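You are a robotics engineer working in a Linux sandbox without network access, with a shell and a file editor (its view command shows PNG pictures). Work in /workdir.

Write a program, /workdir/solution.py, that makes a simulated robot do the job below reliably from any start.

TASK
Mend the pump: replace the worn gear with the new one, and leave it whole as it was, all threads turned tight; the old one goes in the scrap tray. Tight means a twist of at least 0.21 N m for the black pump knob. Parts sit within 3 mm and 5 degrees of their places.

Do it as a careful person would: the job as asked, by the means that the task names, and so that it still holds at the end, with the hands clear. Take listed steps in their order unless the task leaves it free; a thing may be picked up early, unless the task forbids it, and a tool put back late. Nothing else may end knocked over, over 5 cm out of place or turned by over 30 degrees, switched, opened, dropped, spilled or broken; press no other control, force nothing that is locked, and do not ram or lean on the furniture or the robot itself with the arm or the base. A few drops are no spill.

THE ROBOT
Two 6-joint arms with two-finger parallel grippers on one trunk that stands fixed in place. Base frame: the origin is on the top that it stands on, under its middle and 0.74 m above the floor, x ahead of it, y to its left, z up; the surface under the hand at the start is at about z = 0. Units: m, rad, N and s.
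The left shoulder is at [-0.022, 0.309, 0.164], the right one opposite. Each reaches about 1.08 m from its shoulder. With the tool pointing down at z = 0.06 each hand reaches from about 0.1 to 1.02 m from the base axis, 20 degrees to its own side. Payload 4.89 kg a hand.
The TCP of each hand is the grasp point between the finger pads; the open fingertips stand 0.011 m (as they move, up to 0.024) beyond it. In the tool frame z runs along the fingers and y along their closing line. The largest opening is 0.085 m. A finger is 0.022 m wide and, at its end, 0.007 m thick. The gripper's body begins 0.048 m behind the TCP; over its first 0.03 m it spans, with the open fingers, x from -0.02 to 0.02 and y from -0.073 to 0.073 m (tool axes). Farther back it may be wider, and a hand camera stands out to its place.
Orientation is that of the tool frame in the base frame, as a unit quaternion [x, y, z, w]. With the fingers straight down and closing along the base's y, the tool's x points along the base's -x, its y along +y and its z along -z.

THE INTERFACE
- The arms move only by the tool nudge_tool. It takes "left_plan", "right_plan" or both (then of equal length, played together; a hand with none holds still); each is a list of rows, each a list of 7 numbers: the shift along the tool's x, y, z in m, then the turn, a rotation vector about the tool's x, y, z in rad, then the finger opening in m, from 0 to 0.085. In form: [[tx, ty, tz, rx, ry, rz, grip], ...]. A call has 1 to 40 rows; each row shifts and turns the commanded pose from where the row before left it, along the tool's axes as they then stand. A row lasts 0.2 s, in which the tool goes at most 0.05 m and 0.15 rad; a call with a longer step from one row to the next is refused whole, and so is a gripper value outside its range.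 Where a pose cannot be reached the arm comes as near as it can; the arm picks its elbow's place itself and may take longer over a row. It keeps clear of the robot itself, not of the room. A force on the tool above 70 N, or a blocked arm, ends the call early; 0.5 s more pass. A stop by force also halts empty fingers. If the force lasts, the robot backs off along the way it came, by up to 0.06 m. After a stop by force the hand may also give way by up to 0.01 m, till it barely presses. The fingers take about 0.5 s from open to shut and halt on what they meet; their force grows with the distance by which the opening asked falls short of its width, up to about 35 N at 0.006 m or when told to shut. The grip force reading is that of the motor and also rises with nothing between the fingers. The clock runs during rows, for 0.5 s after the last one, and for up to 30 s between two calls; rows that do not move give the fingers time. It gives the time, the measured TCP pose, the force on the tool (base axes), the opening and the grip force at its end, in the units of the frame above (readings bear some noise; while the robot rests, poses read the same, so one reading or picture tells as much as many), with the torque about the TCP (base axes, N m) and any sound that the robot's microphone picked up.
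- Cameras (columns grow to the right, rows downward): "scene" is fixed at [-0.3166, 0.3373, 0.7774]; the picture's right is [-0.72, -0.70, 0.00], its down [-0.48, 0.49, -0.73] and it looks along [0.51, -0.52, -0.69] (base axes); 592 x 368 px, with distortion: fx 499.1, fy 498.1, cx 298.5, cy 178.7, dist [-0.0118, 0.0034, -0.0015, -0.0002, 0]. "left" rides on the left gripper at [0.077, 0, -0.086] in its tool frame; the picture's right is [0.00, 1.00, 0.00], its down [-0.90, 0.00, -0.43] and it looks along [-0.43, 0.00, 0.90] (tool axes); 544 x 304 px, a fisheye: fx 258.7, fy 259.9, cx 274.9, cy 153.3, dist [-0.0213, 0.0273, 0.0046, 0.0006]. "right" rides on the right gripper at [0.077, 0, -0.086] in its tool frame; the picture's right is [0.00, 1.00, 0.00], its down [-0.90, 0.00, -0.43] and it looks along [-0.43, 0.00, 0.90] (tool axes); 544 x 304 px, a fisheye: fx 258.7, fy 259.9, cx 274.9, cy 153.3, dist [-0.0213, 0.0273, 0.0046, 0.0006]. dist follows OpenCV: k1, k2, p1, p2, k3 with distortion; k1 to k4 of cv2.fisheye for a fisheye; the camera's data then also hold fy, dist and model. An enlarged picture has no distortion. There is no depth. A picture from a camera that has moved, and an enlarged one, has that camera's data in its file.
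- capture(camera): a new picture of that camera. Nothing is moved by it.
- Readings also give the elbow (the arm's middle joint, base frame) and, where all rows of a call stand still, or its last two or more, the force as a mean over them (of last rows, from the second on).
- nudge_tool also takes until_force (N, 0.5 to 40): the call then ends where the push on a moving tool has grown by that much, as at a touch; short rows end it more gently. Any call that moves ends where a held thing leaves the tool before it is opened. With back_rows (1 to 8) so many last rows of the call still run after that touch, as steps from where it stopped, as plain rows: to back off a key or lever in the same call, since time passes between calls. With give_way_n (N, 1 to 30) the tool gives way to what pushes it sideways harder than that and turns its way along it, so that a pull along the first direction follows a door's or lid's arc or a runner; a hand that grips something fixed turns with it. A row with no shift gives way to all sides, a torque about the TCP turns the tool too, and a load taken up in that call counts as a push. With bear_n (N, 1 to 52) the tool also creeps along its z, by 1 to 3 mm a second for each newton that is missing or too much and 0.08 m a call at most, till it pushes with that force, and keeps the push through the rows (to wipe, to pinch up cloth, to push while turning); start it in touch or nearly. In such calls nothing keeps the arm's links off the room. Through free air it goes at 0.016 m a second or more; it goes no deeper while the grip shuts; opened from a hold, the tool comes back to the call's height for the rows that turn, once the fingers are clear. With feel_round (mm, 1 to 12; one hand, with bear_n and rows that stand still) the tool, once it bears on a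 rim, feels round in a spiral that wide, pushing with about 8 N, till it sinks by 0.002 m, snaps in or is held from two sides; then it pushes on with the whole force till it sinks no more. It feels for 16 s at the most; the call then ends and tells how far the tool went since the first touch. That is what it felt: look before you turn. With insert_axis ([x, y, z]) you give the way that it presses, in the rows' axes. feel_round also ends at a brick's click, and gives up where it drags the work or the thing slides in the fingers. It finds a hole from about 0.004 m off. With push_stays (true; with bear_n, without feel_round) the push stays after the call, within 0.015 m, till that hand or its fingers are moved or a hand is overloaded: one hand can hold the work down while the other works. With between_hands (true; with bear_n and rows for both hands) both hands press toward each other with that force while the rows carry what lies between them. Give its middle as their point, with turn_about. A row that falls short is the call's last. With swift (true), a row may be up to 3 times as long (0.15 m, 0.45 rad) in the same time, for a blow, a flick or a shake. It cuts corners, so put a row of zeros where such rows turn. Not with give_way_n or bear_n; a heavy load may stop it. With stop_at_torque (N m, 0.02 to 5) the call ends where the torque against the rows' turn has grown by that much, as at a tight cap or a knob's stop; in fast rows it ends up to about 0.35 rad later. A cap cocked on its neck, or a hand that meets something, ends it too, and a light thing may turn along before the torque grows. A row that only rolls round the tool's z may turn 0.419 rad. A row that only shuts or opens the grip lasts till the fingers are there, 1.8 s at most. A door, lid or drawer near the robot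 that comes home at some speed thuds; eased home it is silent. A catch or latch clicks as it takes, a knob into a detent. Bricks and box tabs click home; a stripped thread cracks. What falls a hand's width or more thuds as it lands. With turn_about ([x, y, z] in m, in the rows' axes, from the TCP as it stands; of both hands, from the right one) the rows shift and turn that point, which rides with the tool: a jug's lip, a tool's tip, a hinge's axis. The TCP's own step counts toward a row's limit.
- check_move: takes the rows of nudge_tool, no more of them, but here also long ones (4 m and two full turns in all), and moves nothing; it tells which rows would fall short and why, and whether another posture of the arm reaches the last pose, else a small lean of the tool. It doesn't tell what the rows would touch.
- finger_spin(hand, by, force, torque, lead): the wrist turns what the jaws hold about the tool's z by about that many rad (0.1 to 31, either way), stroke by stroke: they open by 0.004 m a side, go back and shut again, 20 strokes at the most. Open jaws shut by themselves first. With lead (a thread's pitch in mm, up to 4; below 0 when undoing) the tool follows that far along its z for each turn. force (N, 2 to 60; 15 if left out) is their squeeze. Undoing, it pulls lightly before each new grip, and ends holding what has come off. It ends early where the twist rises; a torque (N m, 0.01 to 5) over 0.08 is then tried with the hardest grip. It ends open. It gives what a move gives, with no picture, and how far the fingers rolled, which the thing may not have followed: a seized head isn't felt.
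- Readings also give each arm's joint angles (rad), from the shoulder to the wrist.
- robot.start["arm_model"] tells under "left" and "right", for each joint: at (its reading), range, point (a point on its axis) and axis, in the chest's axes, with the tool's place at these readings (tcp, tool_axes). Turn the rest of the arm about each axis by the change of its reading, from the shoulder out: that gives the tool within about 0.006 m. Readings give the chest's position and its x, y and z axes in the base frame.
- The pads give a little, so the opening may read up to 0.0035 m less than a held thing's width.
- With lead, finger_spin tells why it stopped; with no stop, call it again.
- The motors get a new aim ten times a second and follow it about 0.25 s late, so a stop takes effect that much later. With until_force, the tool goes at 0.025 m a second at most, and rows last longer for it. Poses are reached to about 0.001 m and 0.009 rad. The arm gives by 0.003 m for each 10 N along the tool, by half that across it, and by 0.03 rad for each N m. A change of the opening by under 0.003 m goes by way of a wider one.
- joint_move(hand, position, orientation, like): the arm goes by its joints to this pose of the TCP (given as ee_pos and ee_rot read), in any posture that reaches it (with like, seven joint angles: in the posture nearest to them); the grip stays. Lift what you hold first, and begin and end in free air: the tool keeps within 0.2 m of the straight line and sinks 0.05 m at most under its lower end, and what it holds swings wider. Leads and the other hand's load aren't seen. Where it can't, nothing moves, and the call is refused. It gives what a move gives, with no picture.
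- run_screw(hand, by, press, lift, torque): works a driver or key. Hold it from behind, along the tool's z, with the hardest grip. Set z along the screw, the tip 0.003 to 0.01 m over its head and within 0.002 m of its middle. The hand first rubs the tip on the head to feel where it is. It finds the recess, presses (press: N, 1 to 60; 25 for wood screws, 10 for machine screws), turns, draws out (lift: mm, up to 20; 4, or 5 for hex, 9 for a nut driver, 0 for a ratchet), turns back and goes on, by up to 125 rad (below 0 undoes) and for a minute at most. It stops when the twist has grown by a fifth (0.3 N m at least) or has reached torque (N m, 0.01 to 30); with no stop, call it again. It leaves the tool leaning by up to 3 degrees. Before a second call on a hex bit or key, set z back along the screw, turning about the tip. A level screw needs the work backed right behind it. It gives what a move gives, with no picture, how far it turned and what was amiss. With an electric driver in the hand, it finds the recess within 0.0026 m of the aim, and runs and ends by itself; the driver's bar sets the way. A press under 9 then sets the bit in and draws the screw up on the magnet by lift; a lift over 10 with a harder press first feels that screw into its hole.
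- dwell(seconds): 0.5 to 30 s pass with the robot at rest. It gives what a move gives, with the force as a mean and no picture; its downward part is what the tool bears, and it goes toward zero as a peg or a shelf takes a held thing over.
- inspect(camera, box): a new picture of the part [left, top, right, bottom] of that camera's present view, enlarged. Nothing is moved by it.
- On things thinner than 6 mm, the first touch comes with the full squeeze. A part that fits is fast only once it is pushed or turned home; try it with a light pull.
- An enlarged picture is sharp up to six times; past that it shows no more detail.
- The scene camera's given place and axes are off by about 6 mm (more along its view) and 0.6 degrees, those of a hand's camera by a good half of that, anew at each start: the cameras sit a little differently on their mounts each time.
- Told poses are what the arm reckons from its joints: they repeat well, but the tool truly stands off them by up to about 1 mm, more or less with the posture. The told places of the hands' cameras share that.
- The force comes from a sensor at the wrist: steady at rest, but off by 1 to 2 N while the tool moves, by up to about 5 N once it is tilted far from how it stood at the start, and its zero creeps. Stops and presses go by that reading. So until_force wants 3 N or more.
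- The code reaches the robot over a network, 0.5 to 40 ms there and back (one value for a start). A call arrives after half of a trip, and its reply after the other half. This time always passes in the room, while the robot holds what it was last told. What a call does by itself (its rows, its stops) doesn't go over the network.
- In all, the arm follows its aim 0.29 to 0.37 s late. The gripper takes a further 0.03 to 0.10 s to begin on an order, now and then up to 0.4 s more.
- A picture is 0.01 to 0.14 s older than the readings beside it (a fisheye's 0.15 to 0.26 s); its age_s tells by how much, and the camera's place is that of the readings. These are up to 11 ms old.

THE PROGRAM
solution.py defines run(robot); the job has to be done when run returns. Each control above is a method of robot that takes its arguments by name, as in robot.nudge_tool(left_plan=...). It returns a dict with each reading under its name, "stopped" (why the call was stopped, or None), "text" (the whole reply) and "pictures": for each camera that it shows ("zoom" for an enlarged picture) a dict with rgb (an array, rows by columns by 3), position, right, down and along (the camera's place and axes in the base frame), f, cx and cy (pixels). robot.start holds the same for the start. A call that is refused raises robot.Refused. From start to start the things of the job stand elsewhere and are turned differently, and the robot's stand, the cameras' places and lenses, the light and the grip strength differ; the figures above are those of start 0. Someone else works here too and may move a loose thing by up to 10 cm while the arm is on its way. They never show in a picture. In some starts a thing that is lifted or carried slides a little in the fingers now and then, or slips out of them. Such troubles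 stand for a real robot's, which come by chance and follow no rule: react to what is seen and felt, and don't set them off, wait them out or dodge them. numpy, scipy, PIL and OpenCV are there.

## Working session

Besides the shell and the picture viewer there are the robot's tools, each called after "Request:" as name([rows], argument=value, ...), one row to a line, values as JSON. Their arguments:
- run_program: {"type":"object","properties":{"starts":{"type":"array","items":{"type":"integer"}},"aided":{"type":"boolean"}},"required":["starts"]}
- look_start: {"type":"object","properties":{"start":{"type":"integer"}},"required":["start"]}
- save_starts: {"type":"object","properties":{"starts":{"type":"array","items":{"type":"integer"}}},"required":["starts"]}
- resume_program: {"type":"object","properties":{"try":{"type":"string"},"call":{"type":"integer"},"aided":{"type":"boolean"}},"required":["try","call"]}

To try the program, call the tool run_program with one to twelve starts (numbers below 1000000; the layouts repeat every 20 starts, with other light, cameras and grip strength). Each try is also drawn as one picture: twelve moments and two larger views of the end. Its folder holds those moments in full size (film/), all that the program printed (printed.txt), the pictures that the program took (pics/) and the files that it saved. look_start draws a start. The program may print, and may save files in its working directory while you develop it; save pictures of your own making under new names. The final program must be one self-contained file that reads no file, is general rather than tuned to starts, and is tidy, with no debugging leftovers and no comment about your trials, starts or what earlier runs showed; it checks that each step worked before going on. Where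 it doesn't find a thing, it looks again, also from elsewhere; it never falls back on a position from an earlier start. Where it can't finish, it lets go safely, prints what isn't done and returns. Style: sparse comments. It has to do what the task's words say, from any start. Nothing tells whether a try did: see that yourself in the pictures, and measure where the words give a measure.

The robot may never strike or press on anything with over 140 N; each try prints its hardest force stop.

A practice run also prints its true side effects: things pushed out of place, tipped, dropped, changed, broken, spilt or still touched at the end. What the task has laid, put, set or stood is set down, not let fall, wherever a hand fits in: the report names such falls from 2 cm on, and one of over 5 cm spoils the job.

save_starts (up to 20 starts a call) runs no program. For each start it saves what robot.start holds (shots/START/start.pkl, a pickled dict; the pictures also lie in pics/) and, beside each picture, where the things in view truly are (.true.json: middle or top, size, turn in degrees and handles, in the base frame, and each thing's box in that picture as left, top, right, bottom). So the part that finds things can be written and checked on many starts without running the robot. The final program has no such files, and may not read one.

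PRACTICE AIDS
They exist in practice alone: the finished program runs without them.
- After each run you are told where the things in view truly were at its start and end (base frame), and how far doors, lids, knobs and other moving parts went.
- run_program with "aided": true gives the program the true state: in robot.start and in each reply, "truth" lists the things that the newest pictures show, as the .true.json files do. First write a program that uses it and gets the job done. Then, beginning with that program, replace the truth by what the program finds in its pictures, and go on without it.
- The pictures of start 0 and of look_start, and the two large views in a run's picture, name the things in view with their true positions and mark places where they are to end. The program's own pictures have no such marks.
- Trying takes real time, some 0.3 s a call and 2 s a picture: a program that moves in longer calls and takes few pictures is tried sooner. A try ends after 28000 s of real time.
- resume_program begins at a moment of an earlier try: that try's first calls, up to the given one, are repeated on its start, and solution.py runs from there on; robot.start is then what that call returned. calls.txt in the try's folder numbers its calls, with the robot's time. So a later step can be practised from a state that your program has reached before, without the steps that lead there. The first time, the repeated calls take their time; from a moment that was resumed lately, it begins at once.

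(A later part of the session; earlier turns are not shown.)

View /tmp/m_scene0.png

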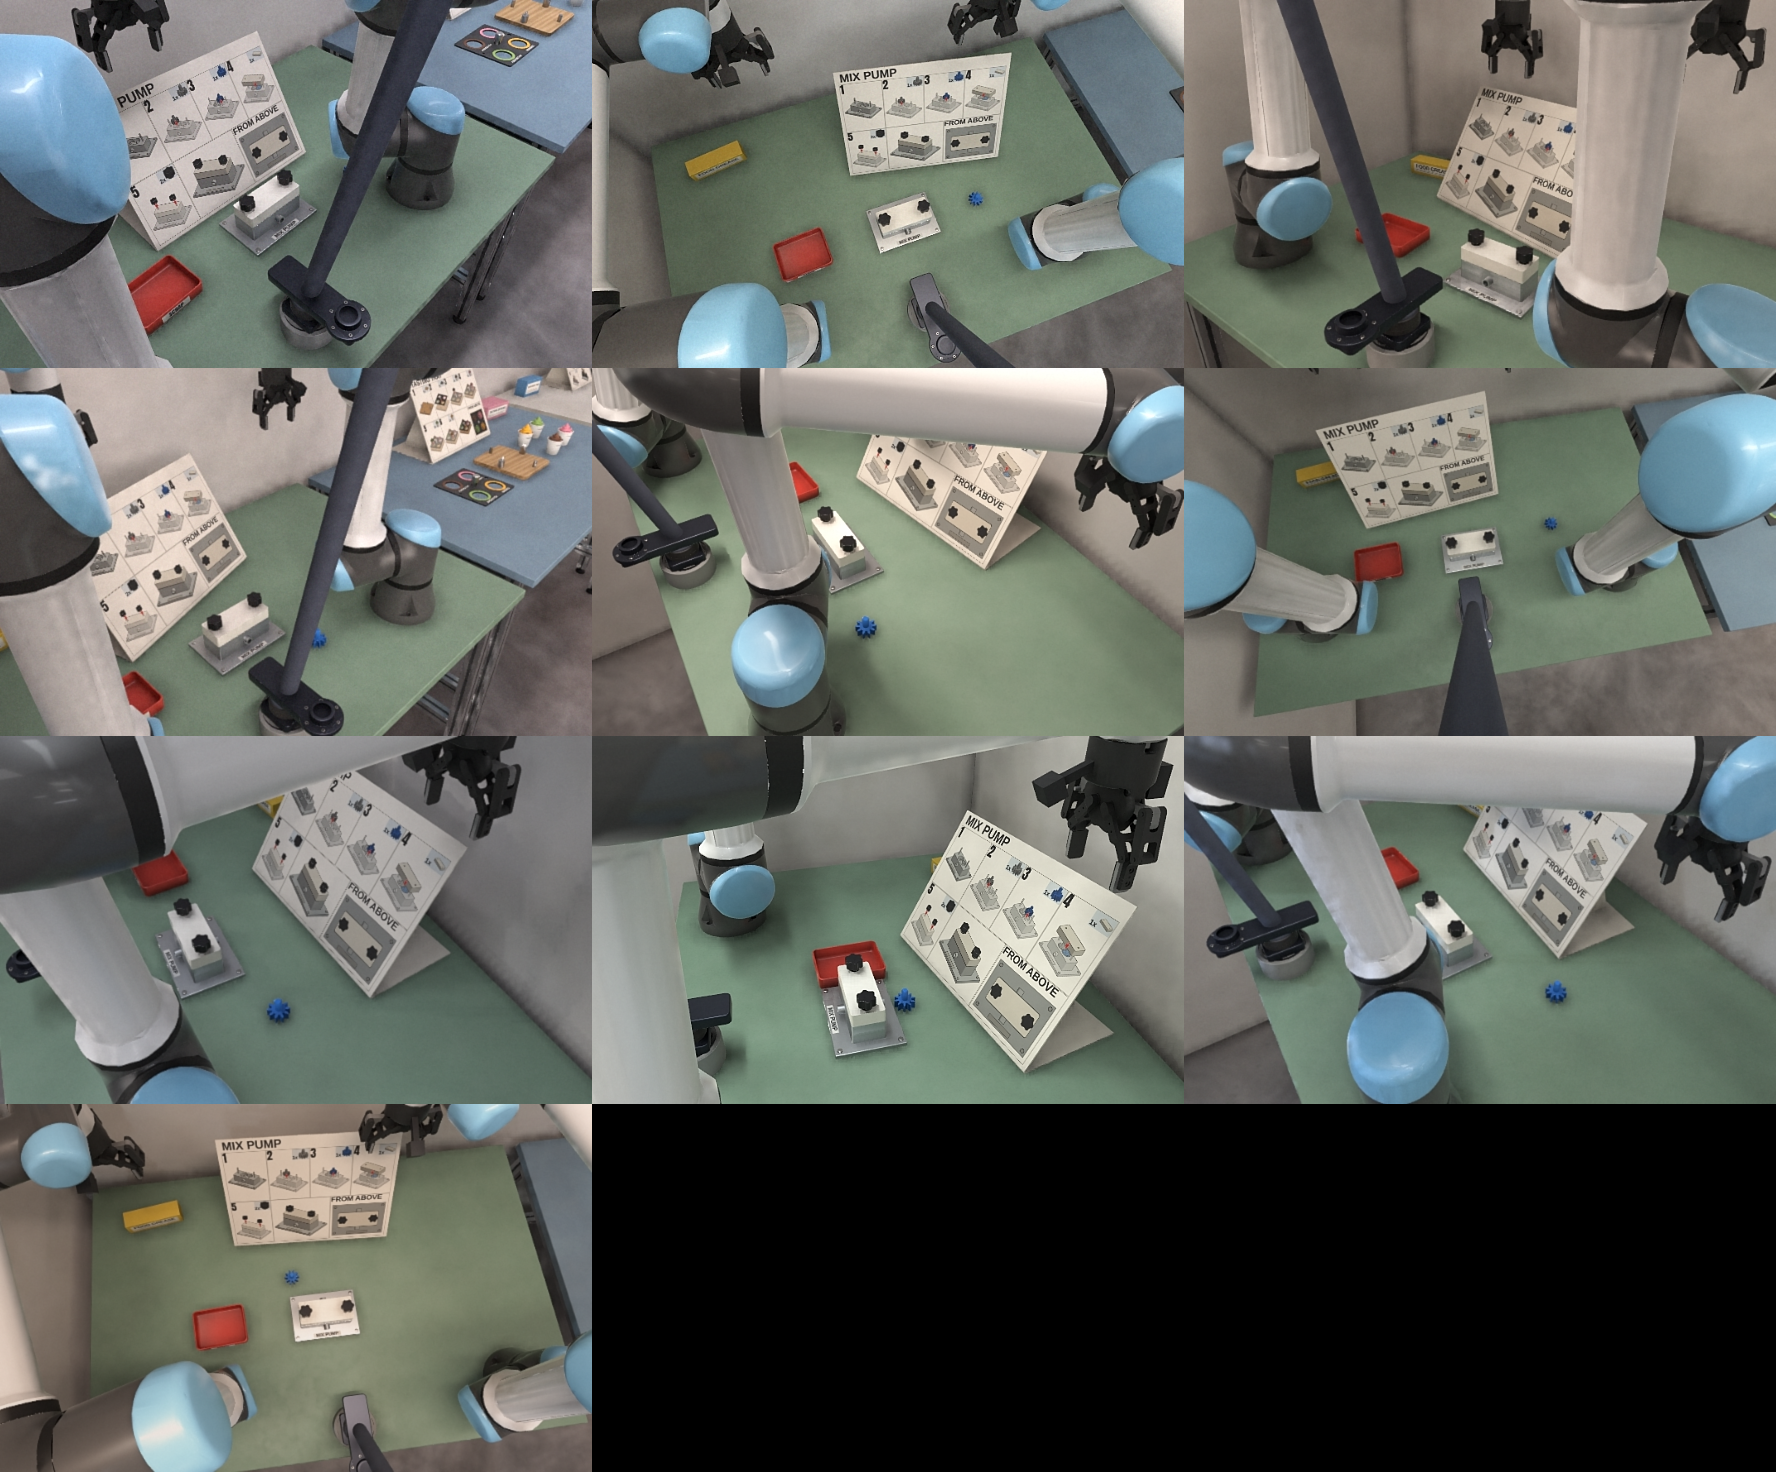

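View /tmp/m_scene1.png

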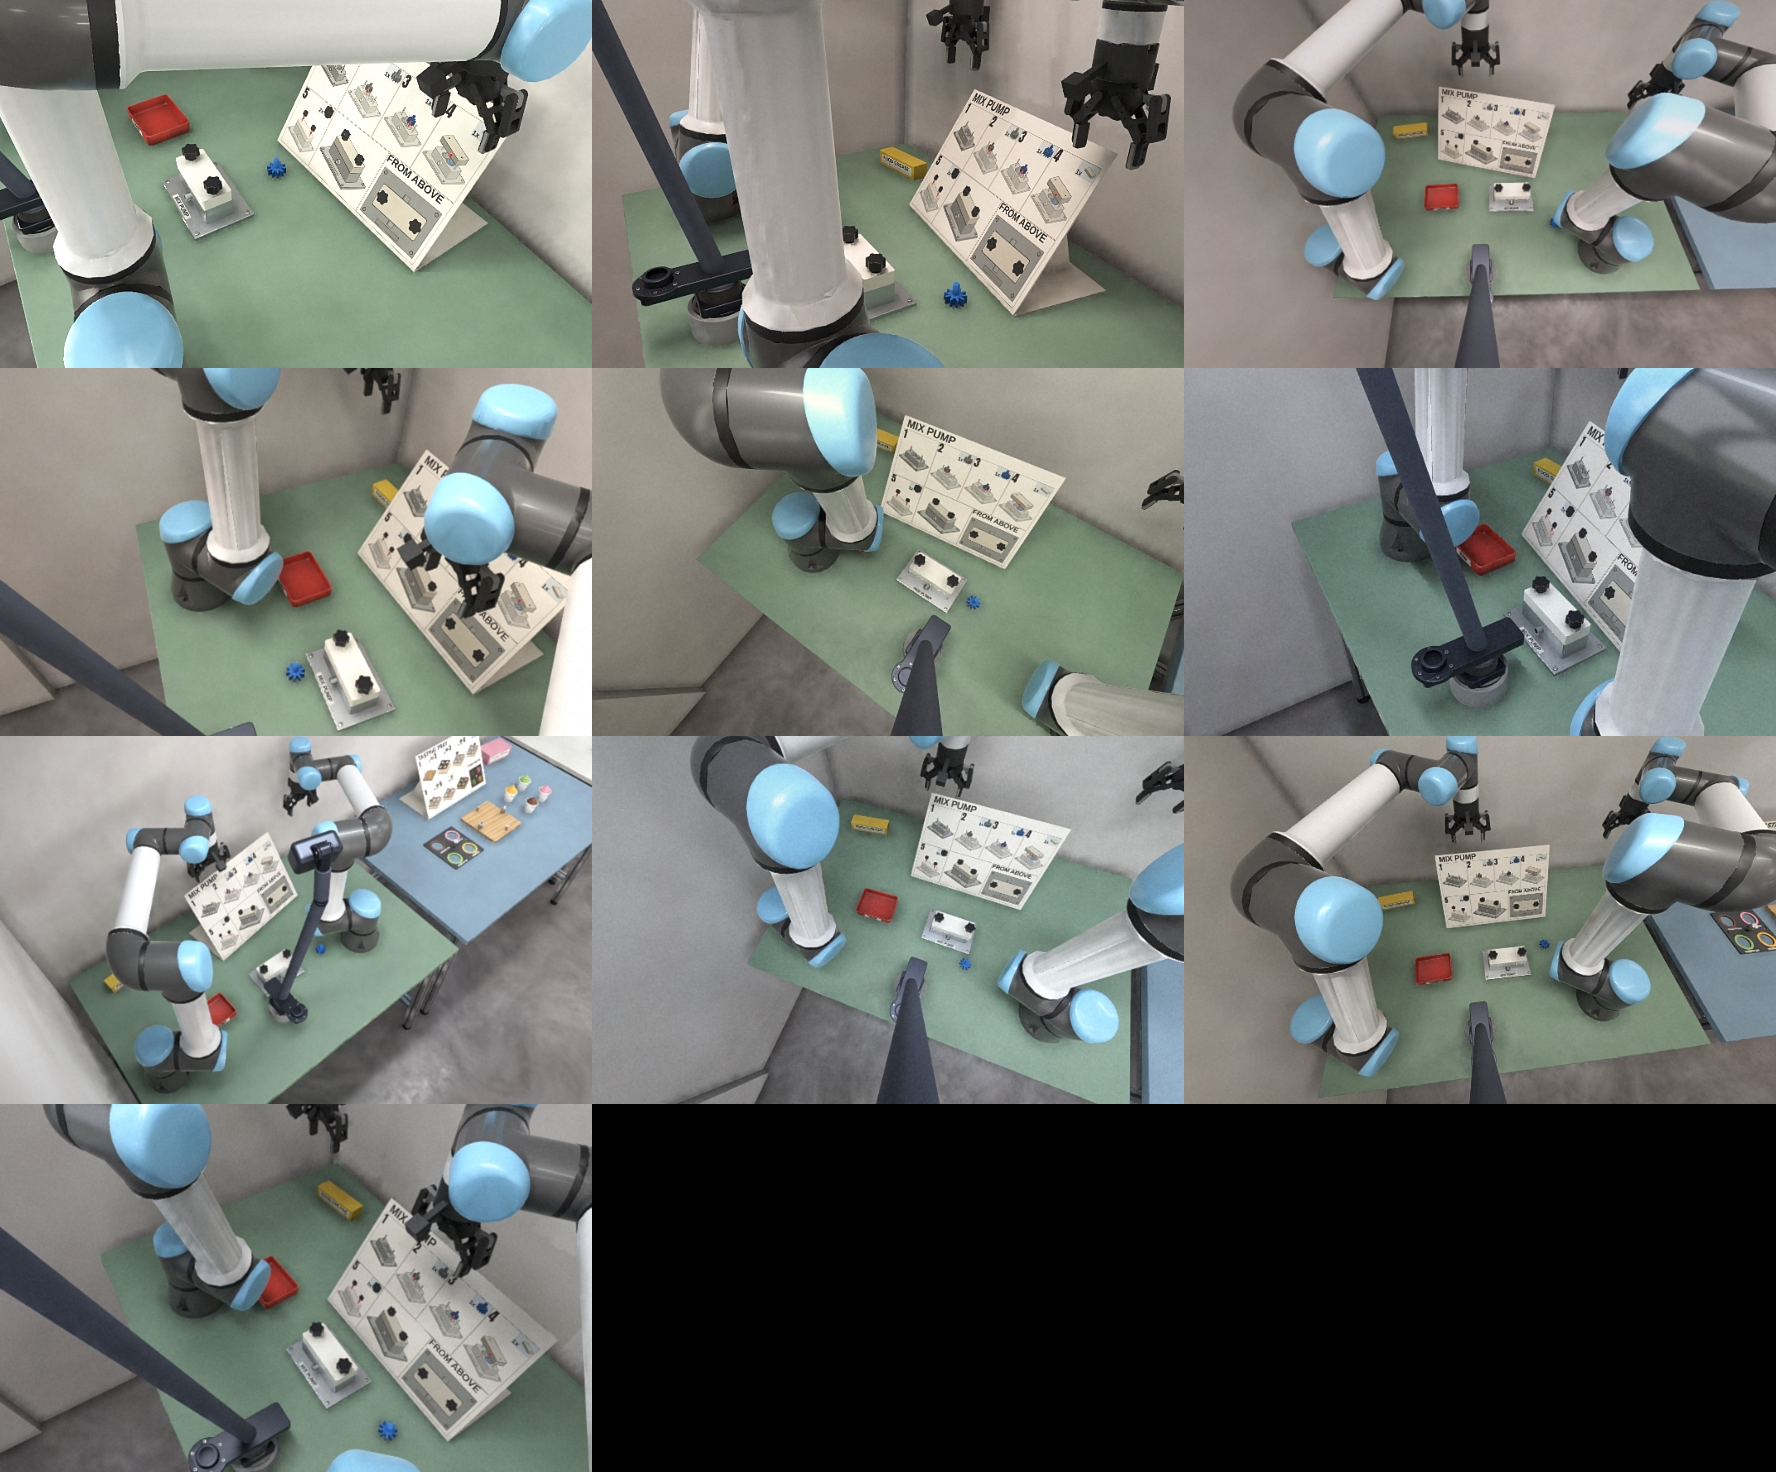

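View /tmp/m_right0.png

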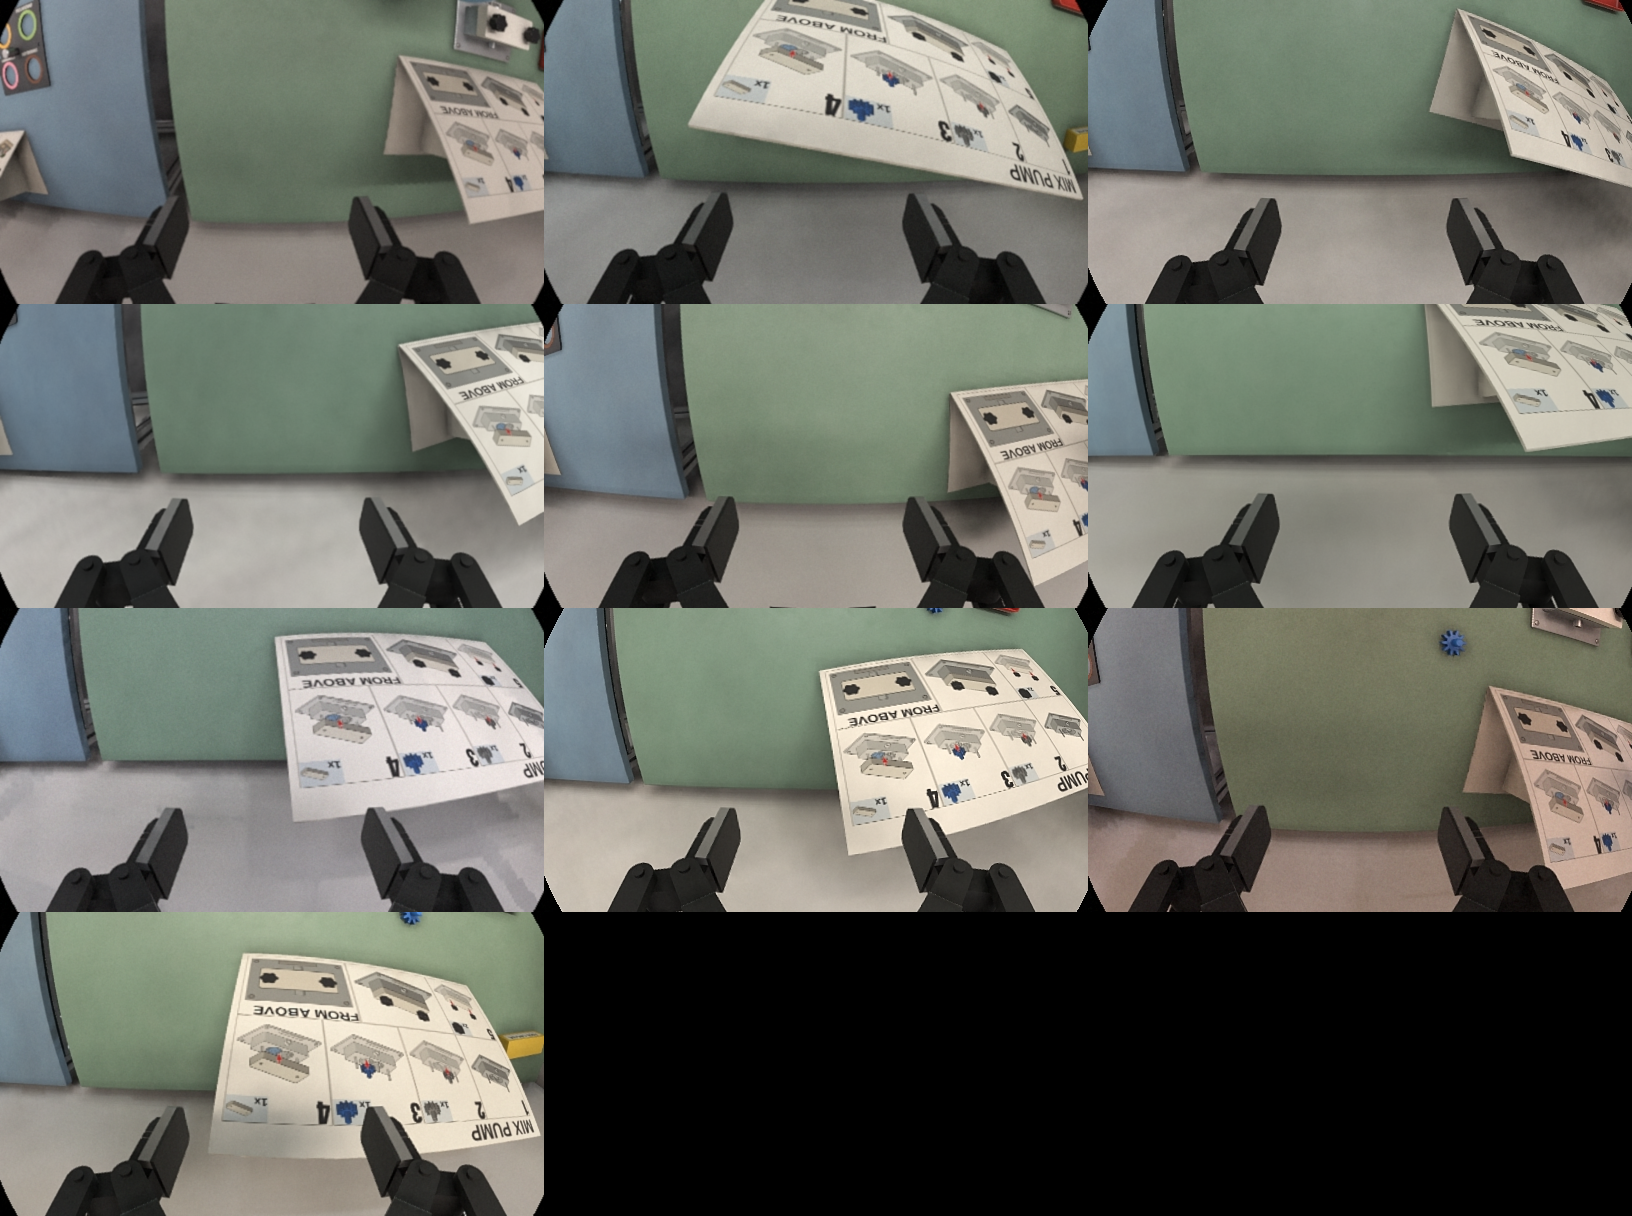

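```bash
cd /workdir; cat > solution.py <<'E'
import numpy as np
def run(robot):
    r = robot.inspect(camera="scene", box=[235,50,425,180])
    print(r['text']); print({k:v for k,v in r['pictures']['zoom'].items() if k!='rgb'}, r['pictures']['zoom']['rgb'].shape)
    r = robot.inspect(camera="scene", box=[240,70,330,125])
    r = robot.inspect(camera="scene", box=[325,60,420,120])
    r = robot.inspect(camera="scene", box=[245,120,345,178])
    r = robot.inspect(camera="scene", box=[265,185,365,260])
    r = robot.inspect(camera="scene", box=[355,180,415,220])
    r = robot.nudge_tool(right_plan=[[0.03,0.03,0,0,0,0,0.085]]*7)
    print(r['text']); print(r.keys()); print(r['pictures'].keys())
    r = robot.capture(camera="right")
    print(r['text'])
    r = robot.inspect(camera="right", box=[200,20,400,140])
    print(r['text']); print({k:v for k,v in r['pictures']['zoom'].items() if k!='rgb'}, r['pictures']['zoom']['rgb'].shape)
    r = robot.check_move(right_plan=[[0.0,0.0,0.2,0,0,0,0.085],[0.3,0,0,0,0,0,0.085]])
    print(r)
    print(dir(robot))
E
```

```text
(no output)
```

Request:
run_program(starts=[1], aided=true)

```text
start 1: the program ran to its end; ended at 2 s after 10 calls; force stops 0; side effects: none; picture: runs/002_start1/film.png
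truly, at the start (base frame, m): new gear middle [0.224, -0.227, 0.018], turned -68.0 degrees; white pump cover middle [0.23, -0.02, 0.058], turned -90.0 degrees; black pump knob middle [0.23, 0.031, 0.082], turned -90.0 degrees; black pump knob middle [0.23, -0.071, 0.082], turned -90.0 degrees; scrap tray top [0.23, 0.25, 0.004], turned -87.0 degrees; leaflet middle [0.455, -0.152, 0.133], turned -101.0 degrees; grease carton middle [0.56, 0.41, 0.02], turned -82.0 degrees
truly, at the end (base frame, m): new gear middle [0.224, -0.227, 0.018], turned -68.0 degrees; white pump cover middle [0.23, -0.02, 0.058], turned -90.0 degrees; black pump knob middle [0.23, 0.031, 0.082], turned -90.0 degrees; black pump knob middle [0.23, -0.071, 0.082], turned -90.0 degrees; scrap tray top [0.23, 0.25, 0.004], turned -87.0 degrees; leaflet middle [0.455, -0.152, 0.133], turned -101.0 degrees; grease carton middle [0.56, 0.41, 0.02], turned -82.0 degrees
'time', 'left_ee_pos', 'left_ee_rot', 'left_contact_force', 'left_torque', 'left_finger_gap', 'left_grip_force', 'left_joint angles', 'left_elbow', 'right_ee_pos', 'right_ee_rot', 'right_contact_force', 'right_torque', 'right_finger_gap', 'right_grip_force', 'right_joint angles', 'right_elbow', "right joints allow a turn about the tool's z of", 'chest position', 'chest axes', 'truth', 'pictures'])
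dict_keys([])
taken
2.29 times; it has an f, cx and cy of its own
{'position': array([ 0.2011, -0.0653,  0.4229]), 'right': array([ 0.0011,  1.    , -0.0048]), 'down': array([0.9016, 0.001 , 0.4327]), 'along': array([ 0.4327, -0.0048, -0.9016]), 'f': 593.6, 'cx': 195.8, 'cy': 471.6, 'age_s': 0.194} (544, 544, 3)
{'stopped': None, 'text': "right hand would fall short: row 2 (row 2: the arm would meet the robot's body; short by 0.037 m and 0.0 rad; no clear posture reaches the last pose from here)", 'right hand would fall short': "row 2 (row 2: the arm would meet the robot's body; short by 0.037 m and 0.0 rad; no clear posture reaches the last pose from here)", 'truth': [{'name': 'new gear', 'centre': [0.224, -0.227, 0.018], 'size': [0.039, 0.038, 0.036], 'yaw': -68.0, 'tilt': 0, 'foot_top_z': [0.0, 0.036]}, {'name': 'white pump cover', 'centre': [0.23, -0.02, 0.058], 'size': [0.132, 0.056, 0.024], 'yaw': -90.0, 'tilt': 0, 'foot_top_z': [0.046, 0.07]}, {'name': 'black pump knob', 'centre': [0.23, 0.031, 0.082], 'size': [0.032, 0.032, 0.023], 'yaw': -90.0, 'tilt': 0, 'foot_top_z': [0.07, 0.093]}, {'name': 'black pump knob', 'centre': [0.23, -0.071, 0.082], 'size': [0.032, 0.032, 0.023], 'yaw': -90.0, 'tilt': 0, 'foot_top_z': [0.07, 0.093]}, {'name': 'scrap tray', 'top': [0.23, 0.25, 0.004], 'size': [0.124, 0.094], 'yaw': -87.0}, {'name': 'leaflet', 'centre': [0.455, -0.152, 0.133], 'size': [0.42, 0.193, 0.265], 'yaw': -101.0, 'tilt': 0, 'foot_top_z': [0.0, 0.265]}, {'name': 'grease carton', 'centre': [0.56, 0.41, 0.02], 'size': [0.15, 0.045, 0.04], 'yaw': -82.0, 'tilt': 0, 'foot_top_z': [0.0, 0.04]}], 'pictures': {}}
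['Refused', '__class__', '__delattr__', '__dict__', '__dir__', '__doc__', '__eq__', '__firstlineno__', '__format__', '__ge__', '__getattr__', '__getattribute__', '__getstate__', '__gt__', '__hash__', '__init__', '__init_subclass__', '__le__', '__lt__', '__module__', '__ne__', '__new__', '__reduce__', '__reduce_ex__', '__repr__', '__setattr__', '__sizeof__', '__static_attributes__', '__str__', '__subclasshook__', '__weakref__', '_answer', '_n', 'start']
```

```bash
cd /workdir; ls -R runs/002_start1 | head -60; cat runs/002_start1/printed.txt | head -60; cat runs/002_start1/calls.txt
```

```text
runs/002_start1:
calls.txt
film
film.png
pics
printed.txt
solution.py

runs/002_start1/film:
00_0s.png
01_0s.png
02_0s.png
03_0s.png
04_0s.png
05_0s.png
06_2s.png
07_2s.png
08_2s.png
09_2s.png
10_2s.png
11_2s.png

runs/002_start1/pics:
000_left.json
000_left.png
000_right.json
000_right.png
000_scene.json
000_scene.png
001_zoom.json
001_zoom.png
002_zoom.json
002_zoom.png
003_zoom.json
003_zoom.png
004_zoom.json
004_zoom.png
005_zoom.json
005_zoom.png
006_zoom.json
006_zoom.png
008_right.json
008_right.png
009_zoom.json
009_zoom.png
2.86 times; it has an f, cx and cy of its own
{'position': array([-0.0143,  0.1122,  1.0019]), 'right': array([-0.3361, -0.9418,  0.    ]), 'down': array([-0.8755,  0.3125, -0.3686]), 'along': array([ 0.3472, -0.1239, -0.9296]), 'f': 1105.5, 'cx': 205.4, 'cy': 369.3, 'age_s': 0.035} (373, 592, 3)
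time: 2.1
left_ee_pos: [0.5148, 0.222, 0.3773]
left_ee_rot: [0.003, 1.0, 0.001, -0.001]
left_contact_force: [-0.3, 0.0, 0.3]
left_torque: [0.0, -0.02, 0.0]
left_finger_gap: 0.0851
left_grip_force: 0.0
left_joint angles: [0.138, -0.03, 0.0, 1.522, 1.491, 1.573, 0.133]
left_elbow: [0.0462, 0.4151, 0.589]
right_ee_pos: [0.278, -0.0656, 0.3376]
right_ee_rot: [0.001, 1.0, -0.002, 0.002]
right_contact_force: [1.0, 0.9, -0.2]
right_torque: [-0.11, 0.13, 0.0]
right_finger_gap: 0.0851
right_grip_force: 0.0
right_joint angles: [0.695, -0.232, 0.0, 1.798, 1.566, 1.576, 0.696]
right_elbow: [-0.0197, -0.477, 0.5779]
right joints allow a turn about the tool's z of: [2.269, -3.665]
chest position: [0.0, 0.0001, 0.164]
chest axes: [[1.0, 0.0, 0.0], [0.0, 1.0, 0.0], [0.0, 0.0, 1.0]]
dict_keys(['stopped', 'text', 'time', 'left_ee_pos', 'left_ee_rot', 'left_contact_force', 'left_torque', 'left_finger_gap', 'left_grip_force', 'left_joint angles', 'left_elbow', 'right_ee_pos', 'right_ee_rot', 'right_contact_force', 'right_torque', 'right_finger_gap', 'right_grip_force', 'right_joint angles', 'right_elbow', "right joints allow a turn about the tool's z of", 'chest position', 'chest axes', 'truth', 'pictures'])
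dict_keys([])
taken
2.29 times; it has an f, cx and cy of its own
{'position': array([ 0.2011, -0.0653,  0.4229]), 'right': array([ 0.0011,  1.    , -0.0048]), 'down': array([0.9016, 0.001 , 0.4327]), 'along': array([ 0.4327, -0.0048, -0.9016]), 'f': 593.6, 'cx': 195.8, 'cy': 471.6, 'age_s': 0.194} (544, 544, 3)
{'stopped': None, 'text': "right hand would fall short: row 2 (row 2: the arm would meet the robot's body; short by 0.037 m and 0.0 rad; no clear posture reaches the last pose from here)", 'right hand would fall short': "row 2 (row 2: the arm would meet the robot's body; short by 0.037 m and 0.0 rad; no clear posture reaches the last pose from here)", 'truth': [{'name': 'new gear', 'centre': [0.224, -0.227, 0.018], 'size': [0.039, 0.038, 0.036], 'yaw': -68.0, 'tilt': 0, 'foot_top_z': [0.0, 0.036]}, {'name': 'white pump cover', 'centre': [0.23, -0.02, 0.058], 'size': [0.132, 0.056, 0.024], 'yaw': -90.0, 'tilt': 0, 'foot_top_z': [0.046, 0.07]}, {'name': 'black pump knob', 'centre': [0.23, 0.031, 0.082], 'size': [0.032, 0.032, 0.023], 'yaw': -90.0, 'tilt': 0, 'foot_top_z': [0.07, 0.093]}, {'name': 'black pump knob', 'centre': [0.23, -0.071, 0.082], 'size': [0.032, 0.032, 0.023], 'yaw': -90.0, 'tilt': 0, 'foot_top_z': [0.07, 0.093]}, {'name': 'scrap tray', 'top': [0.23, 0.25, 0.004], 'size': [0.124, 0.094], 'yaw': -87.0}, {'name': 'leaflet', 'centre': [0.455, -0.152, 0.133], 'size': [0.42, 0.193, 0.265], 'yaw': -101.0, 'tilt': 0, 'foot_top_z': [0.0, 0.265]}, {'name': 'grease carton', 'centre': [0.56, 0.41, 0.02], 'size': [0.15, 0.045, 0.04], 'yaw': -82.0, 'tilt': 0, 'foot_top_z': [0.0, 0.04]}], 'pictures': {}}
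['Refused', '__class__', '__delattr__', '__dict__', '__dir__', '__doc__', '__eq__', '__firstlineno__', '__format__', '__ge__', '__getattr__', '__getattribute__', '__getstate__', '__gt__', '__hash__', '__init__', '__init_subclass__', '__le__', '__lt__', '__module__', '__ne__', '__new__', '__reduce__', '__reduce_ex__', '__repr__', '__setattr__', '__sizeof__', '__static_attributes__', '__str__', '__subclasshook__', '__weakref__', '_answer', '_n', 'start']
1 0.0 s inspect
2 0.1 s inspect
3 0.1 s inspect
4 0.1 s inspect
5 0.1 s inspect
6 0.1 s inspect
7 2.1 s nudge_tool
8 2.1 s capture
9 2.1 s inspect
10 2.1 s check_move
```

```bash
cd /workdir; cat > mont.py <<'E'
import sys
from PIL import Image, ImageDraw
def mont(files, out, cols=3, scale=1.0, label=True):
    ims=[Image.open(f).convert('RGB') for f in files]
    ims=[im.resize((int(im.width*scale),int(im.height*scale)),Image.LANCZOS) for im in ims]
    w=max(i.width for i in ims); h=max(i.height for i in ims)
    rows=(len(ims)+cols-1)//cols
    M=Image.new('RGB',(w*cols,h*rows))
    for i,im in enumerate(ims):
        if label: ImageDraw.Draw(im).text((3,3),files[i].split('runs/')[-1].replace('/pics',''),fill=(255,255,0))
        M.paste(im,((i%cols)*w,(i//cols)*h))
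    M.save(out)
if __name__=='__main__':
    mont(sys.argv[4:],sys.argv[1],int(sys.argv[2]),float(sys.argv[3]))
E
python3 mont.py /tmp/a.png 3 1 runs/002_start1/pics/00[1-6]_zoom.png runs/002_start1/pics/008_right.png runs/002_start1/pics/009_zoom.png
```

```text
(no output)
```

View /tmp/a.png

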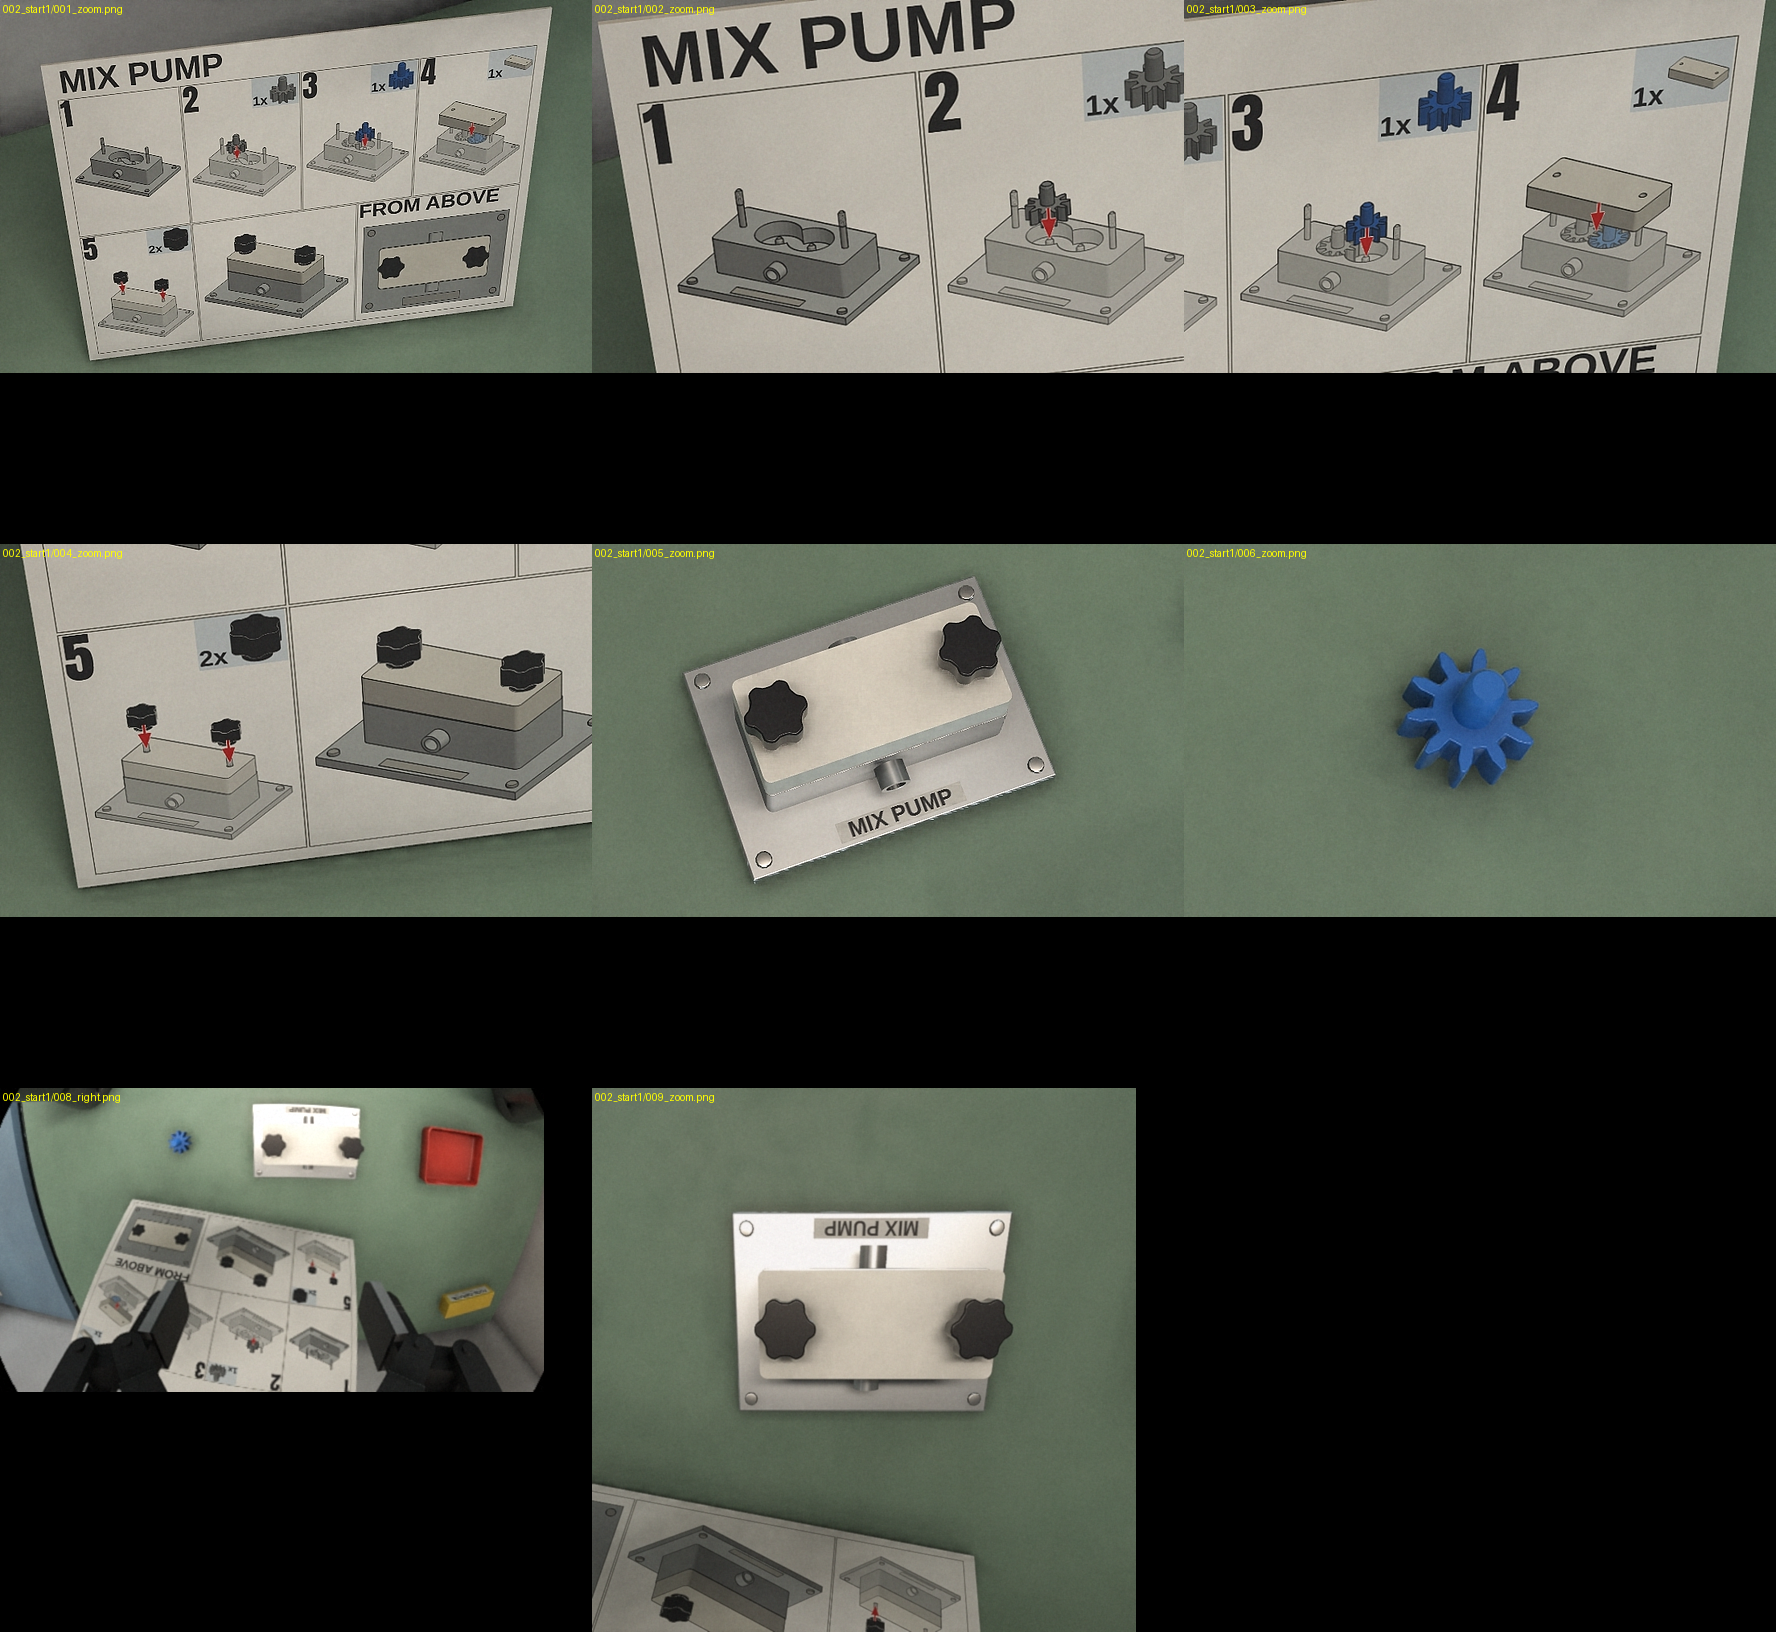

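```bash
cd /workdir; cat > lib0.py <<'E'
import numpy as np, json, pickle
from scipy.spatial.transform import Rotation as Rot

def down(yaw):
    c, s = np.cos(yaw), np.sin(yaw)
    return np.array([[-c, -s, 0], [-s, c, 0], [0, 0, -1.0]])

class Hand:
    def __init__(s, robot, side):
        s.robot, s.side = robot, side
        s.take(robot.start); s.grip = 0.085
    def take(s, r):
        s.last = r
        s.p = np.array(r[s.side+'_ee_pos']); s.R = Rot.from_quat(r[s.side+'_ee_rot']).as_matrix()
        s.gap = r[s.side+'_finger_gap']; s.f = np.array(r[s.side+'_contact_force']); s.tq = np.array(r[s.side+'_torque'])
        s.q = r[s.side+'_joint angles']
        return r
    @property
    def yaw(s): return np.arctan2(-s.R[1,0], -s.R[0,0])
    def rows(s, p, R, step=0.04, turn=0.14, p0=None, R0=None):
        p0 = s.p if p0 is None else p0; R0 = s.R if R0 is None else R0
        rv = Rot.from_matrix(R0.T@R).as_rotvec(); d = np.array(p)-p0
        n = int(max(1, np.ceil(np.linalg.norm(d)/step), np.ceil(np.linalg.norm(rv)/turn)))
        out=[]; Rc=R0
        for i in range(n):
            out.append([*map(float,Rc.T@d/n), *map(float,rv/n), s.grip]); Rc = Rc@Rot.from_rotvec(rv/n).as_matrix()
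        return out
    def nudge(s, rows, **kw):
        return s.take(s.robot.nudge_tool(**{s.side+'_plan': rows}, **kw))
    def go(s, p, yaw=None, step=0.04, R=None, fine=0, **kw):
        if R is None: R = down(s.yaw if yaw is None else yaw)
        rows = s.rows(p, R, step)
        for i in range(0, len(rows), 40):
            r = s.nudge(rows[i:i+40], **kw)
            if r['stopped']: print('STOP', r['stopped']); return r
        for k in range(fine):
            r = s.nudge(s.rows(p, R, step)+[[0]*6+[s.grip]])
        return r
    def set_grip(s, g, n=1):
        s.grip = g
        return s.nudge([[0]*6+[g]]*n)
    def show(s, tag=''):
        r=s.last
        std={'stopped','text','time','truth','pictures','chest position','chest axes'}
        extra={k:v for k,v in r.items() if k not in std and not any(k==h+x for h in('left','right') for x in ['_ee_pos','_ee_rot','_contact_force','_torque','_finger_gap','_grip_force','_joint angles','_elbow']) and 'allow a turn' not in k}
        print(tag, 't',r['time'], 'p',s.p, 'yaw %.3f'%s.yaw,'z',s.R[:2,2].round(4), 'gap',s.gap,'gf',r[s.side+'_grip_force'],'f',s.f,'tq',s.tq,'stop',r['stopped'],extra)
    def px(s, P):
        cam = s.robot.start['pictures'][s.side] if 'pictures' in s.robot.start and s.side in s.robot.start['pictures'] else dict(f=258.7,cx=274.9,cy=153.3)
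        v = s.R.T@(np.array(P)-s.p) - np.array([0.077,0,-0.086])
        x,y,z = v[1], v@[-0.902,0,-0.431], v@[-0.431,0,0.902]
        r=np.hypot(x,y); th=np.arctan2(r,z)
        return cam['cx']+cam['f']*th*x/max(r,1e-9), cam['cy']+cam['f']*th*y/max(r,1e-9), np.linalg.norm(v)
    def zoom(s, P, rad):
        u,v,d = s.px(P); h = 259*rad/d
        box=[int(max(0,u-h)),int(max(0,v-h)),int(min(544,u+h)),int(min(304,v+h))]
        r = s.robot.inspect(camera=s.side, box=box)
        z=r['pictures']['zoom']
        print('zoom',box,r['text'],z['rgb'].shape,z['f'],z['cx'],z['cy'])
        return z
def truth(r,name): return [t for t in r['truth'] if t['name']==name]
E
cat > e1.py <<'E'
def run(robot):
    h=Hand(robot,'right')
    K=np.array([0.23,-0.071,0.093])
    h.go(h.p+[0,0,0.03]); h.go([0.25,-0.071,0.36],0); h.go(K+[0.02,0,0.12],0); h.show()
    h.go(K+[0.02,0,0.12],0);h.show()
    h.go(K+[0.02,0,0.12],0);h.show()
    h.nudge([[0]*6+[0.085]]*3);h.show()
    robot.capture(camera='right')
    h.zoom(K,0.03); h.zoom(K+[0,0.05,-0.02],0.1)
    robot.inspect(camera='right',box=[0,0,544,304])
    h.go(K+[0.0,0,0.04],0,fine=1); h.show()
    h.zoom(K,0.03)
    h.go(K+[0.0,0,0.04],-np.pi/2,fine=1); h.show()
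    h.zoom(K,0.03)
    h.go(K+[0.0,0,0.04],0,fine=1); h.show()
    h.set_grip(0.045)
    h.go([K[0],K[1],0.100],0,step=0.01,fine=1); h.show()
    h.zoom(K,0.04)
    robot.inspect(camera="scene", box=[265,165,365,260])
    h.set_grip(0.0); h.show('closed')
    h.zoom(K,0.04)
    for i in range(4):
        r=h.take(robot.finger_spin(hand='right',by=-6.28,lead=-1.5,force=30)); h.show('spin')
        print(r['text'])
        h.zoom(K,0.04)
        print(truth(robot.capture(camera='right'),'black pump knob'))
E
cat lib0.py e1.py > solution.py
```

```text
(no output)
```

Request:
run_program(starts=[1], aided=true)

```text
start 1: the program ran to its end; ended at 148 s after 37 calls; force stops 0; side effects: none; picture: runs/003_start1/film.png
truly, at the start (base frame, m): new gear middle [0.224, -0.227, 0.018], turned -68.0 degrees; white pump cover middle [0.23, -0.02, 0.058], turned -90.0 degrees; black pump knob middle [0.23, 0.031, 0.082], turned -90.0 degrees; black pump knob middle [0.23, -0.071, 0.082], turned -90.0 degrees; scrap tray top [0.23, 0.25, 0.004], turned -87.0 degrees; leaflet middle [0.455, -0.152, 0.133], turned -101.0 degrees; grease carton middle [0.56, 0.41, 0.02], turned -82.0 degrees
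truly, at the end (base frame, m): new gear middle [0.224, -0.227, 0.018], turned -68.0 degrees; white pump cover middle [0.23, -0.02, 0.058], turned -90.0 degrees; black pump knob middle [0.23, 0.031, 0.082], turned -90.0 degrees; black pump knob middle [0.23, -0.071, 0.086], turned -89.0 degrees; scrap tray top [0.23, 0.25, 0.004], turned -87.0 degrees; leaflet middle [0.455, -0.152, 0.133], turned -101.0 degrees; scrap tray middle [0.23, 0.25, 0.014], turned -87.0 degrees; grease carton middle [0.56, 0.41, 0.02], turned -82.0 degrees
eft_finger_gap: 0.0851
left_grip_force: 0.0
left_joint angles: [0.138, -0.03, 0.0, 1.522, 1.492, 1.573, 0.133]
left_elbow: [0.0462, 0.4151, 0.589]
right_ee_pos: [0.2294, -0.0709, 0.1028]
right_ee_rot: [1.0, -0.005, 0.002, -0.001]
right_contact_force: [0.8, 1.0, 0.5]
right_mean force: [0.89, 0.78, 0.38]
right_torque: [-0.15, 0.11, 0.0]
right_finger_gap: 0.0477
right_grip_force: 0.1
right_joint angles: [0.768, -0.106, 0.0, 2.342, 2.241, 1.573, -2.365]
right_elbow: [0.0229, -0.4459, 0.587]
chest position: [0.0, 0.0001, 0.164]
chest axes: [[1.0, 0.0, 0.0], [0.0, 1.0, 0.0], [0.0, 0.0, 1.0]]
fingers rolled: -6.283
strokes: 3
zoom [190, 127, 359, 296] 2.75 times; it has an f, cx and cy of its own (544, 544, 3) 712.6 273.2 80.8
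[{'name': 'black pump knob', 'centre': [0.23, 0.031, 0.082], 'size': [0.032, 0.032, 0.023], 'yaw': -90.0, 'tilt': 0, 'foot_top_z': [0.07, 0.093]}, {'name': 'black pump knob', 'centre': [0.23, -0.071, 0.085], 'size': [0.032, 0.032, 0.023], 'yaw': -90.0, 'tilt': 0, 'foot_top_z': [0.073, 0.096]}]
spin t 148.3 p [ 0.2293 -0.0712  0.1035] yaw 3.130 z [0.004 0.008] gap 0.0477 gf 0.0 f [ 0.1  0.  -0.6] tq [0.02 0.02 0.  ] stop None {'left_mean force': [0.11, -0.21, 0.06], 'right_mean force': [0.34, -0.01, -0.78], 'fingers rolled': -6.283, 'strokes': 3}
time: 148.3
left_ee_pos: [0.5149, 0.2221, 0.3773]
left_ee_rot: [0.003, 1.0, 0.001, 0.0]
left_contact_force: [0.0, 0.0, 0.0]
left_mean force: [0.11, -0.21, 0.06]
left_torque: [0.04, 0.0, 0.0]
left_finger_gap: 0.0851
left_grip_force: 0.1
left_joint angles: [0.138, -0.03, 0.0, 1.522, 1.492, 1.573, 0.133]
left_elbow: [0.0462, 0.4151, 0.589]
right_ee_pos: [0.2293, -0.0712, 0.1035]
right_ee_rot: [1.0, -0.006, 0.002, -0.004]
right_contact_force: [0.1, 0.0, -0.6]
right_mean force: [0.34, -0.01, -0.78]
right_torque: [0.02, 0.02, 0.0]
right_finger_gap: 0.0477
right_grip_force: 0.0
right_joint angles: [0.764, -0.112, 0.0, 2.347, 2.244, 1.567, -2.365]
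right_elbow: [0.0211, -0.448, 0.586]
chest position: [0.0, 0.0001, 0.164]
chest axes: [[1.0, 0.0, 0.0], [0.0, 1.0, 0.0], [0.0, 0.0, 1.0]]
fingers rolled: -6.283
strokes: 3
zoom [190, 126, 358, 295] 2.78 times; it has an f, cx and cy of its own (544, 544, 3) 718.6 274.8 82.5
[{'name': 'black pump knob', 'centre': [0.23, 0.031, 0.082], 'size': [0.032, 0.032, 0.023], 'yaw': -90.0, 'tilt': 0, 'foot_top_z': [0.07, 0.093]}, {'name': 'black pump knob', 'centre': [0.23, -0.071, 0.086], 'size': [0.032, 0.032, 0.023], 'yaw': -89.0, 'tilt': 0, 'foot_top_z': [0.074, 0.097]}]
```

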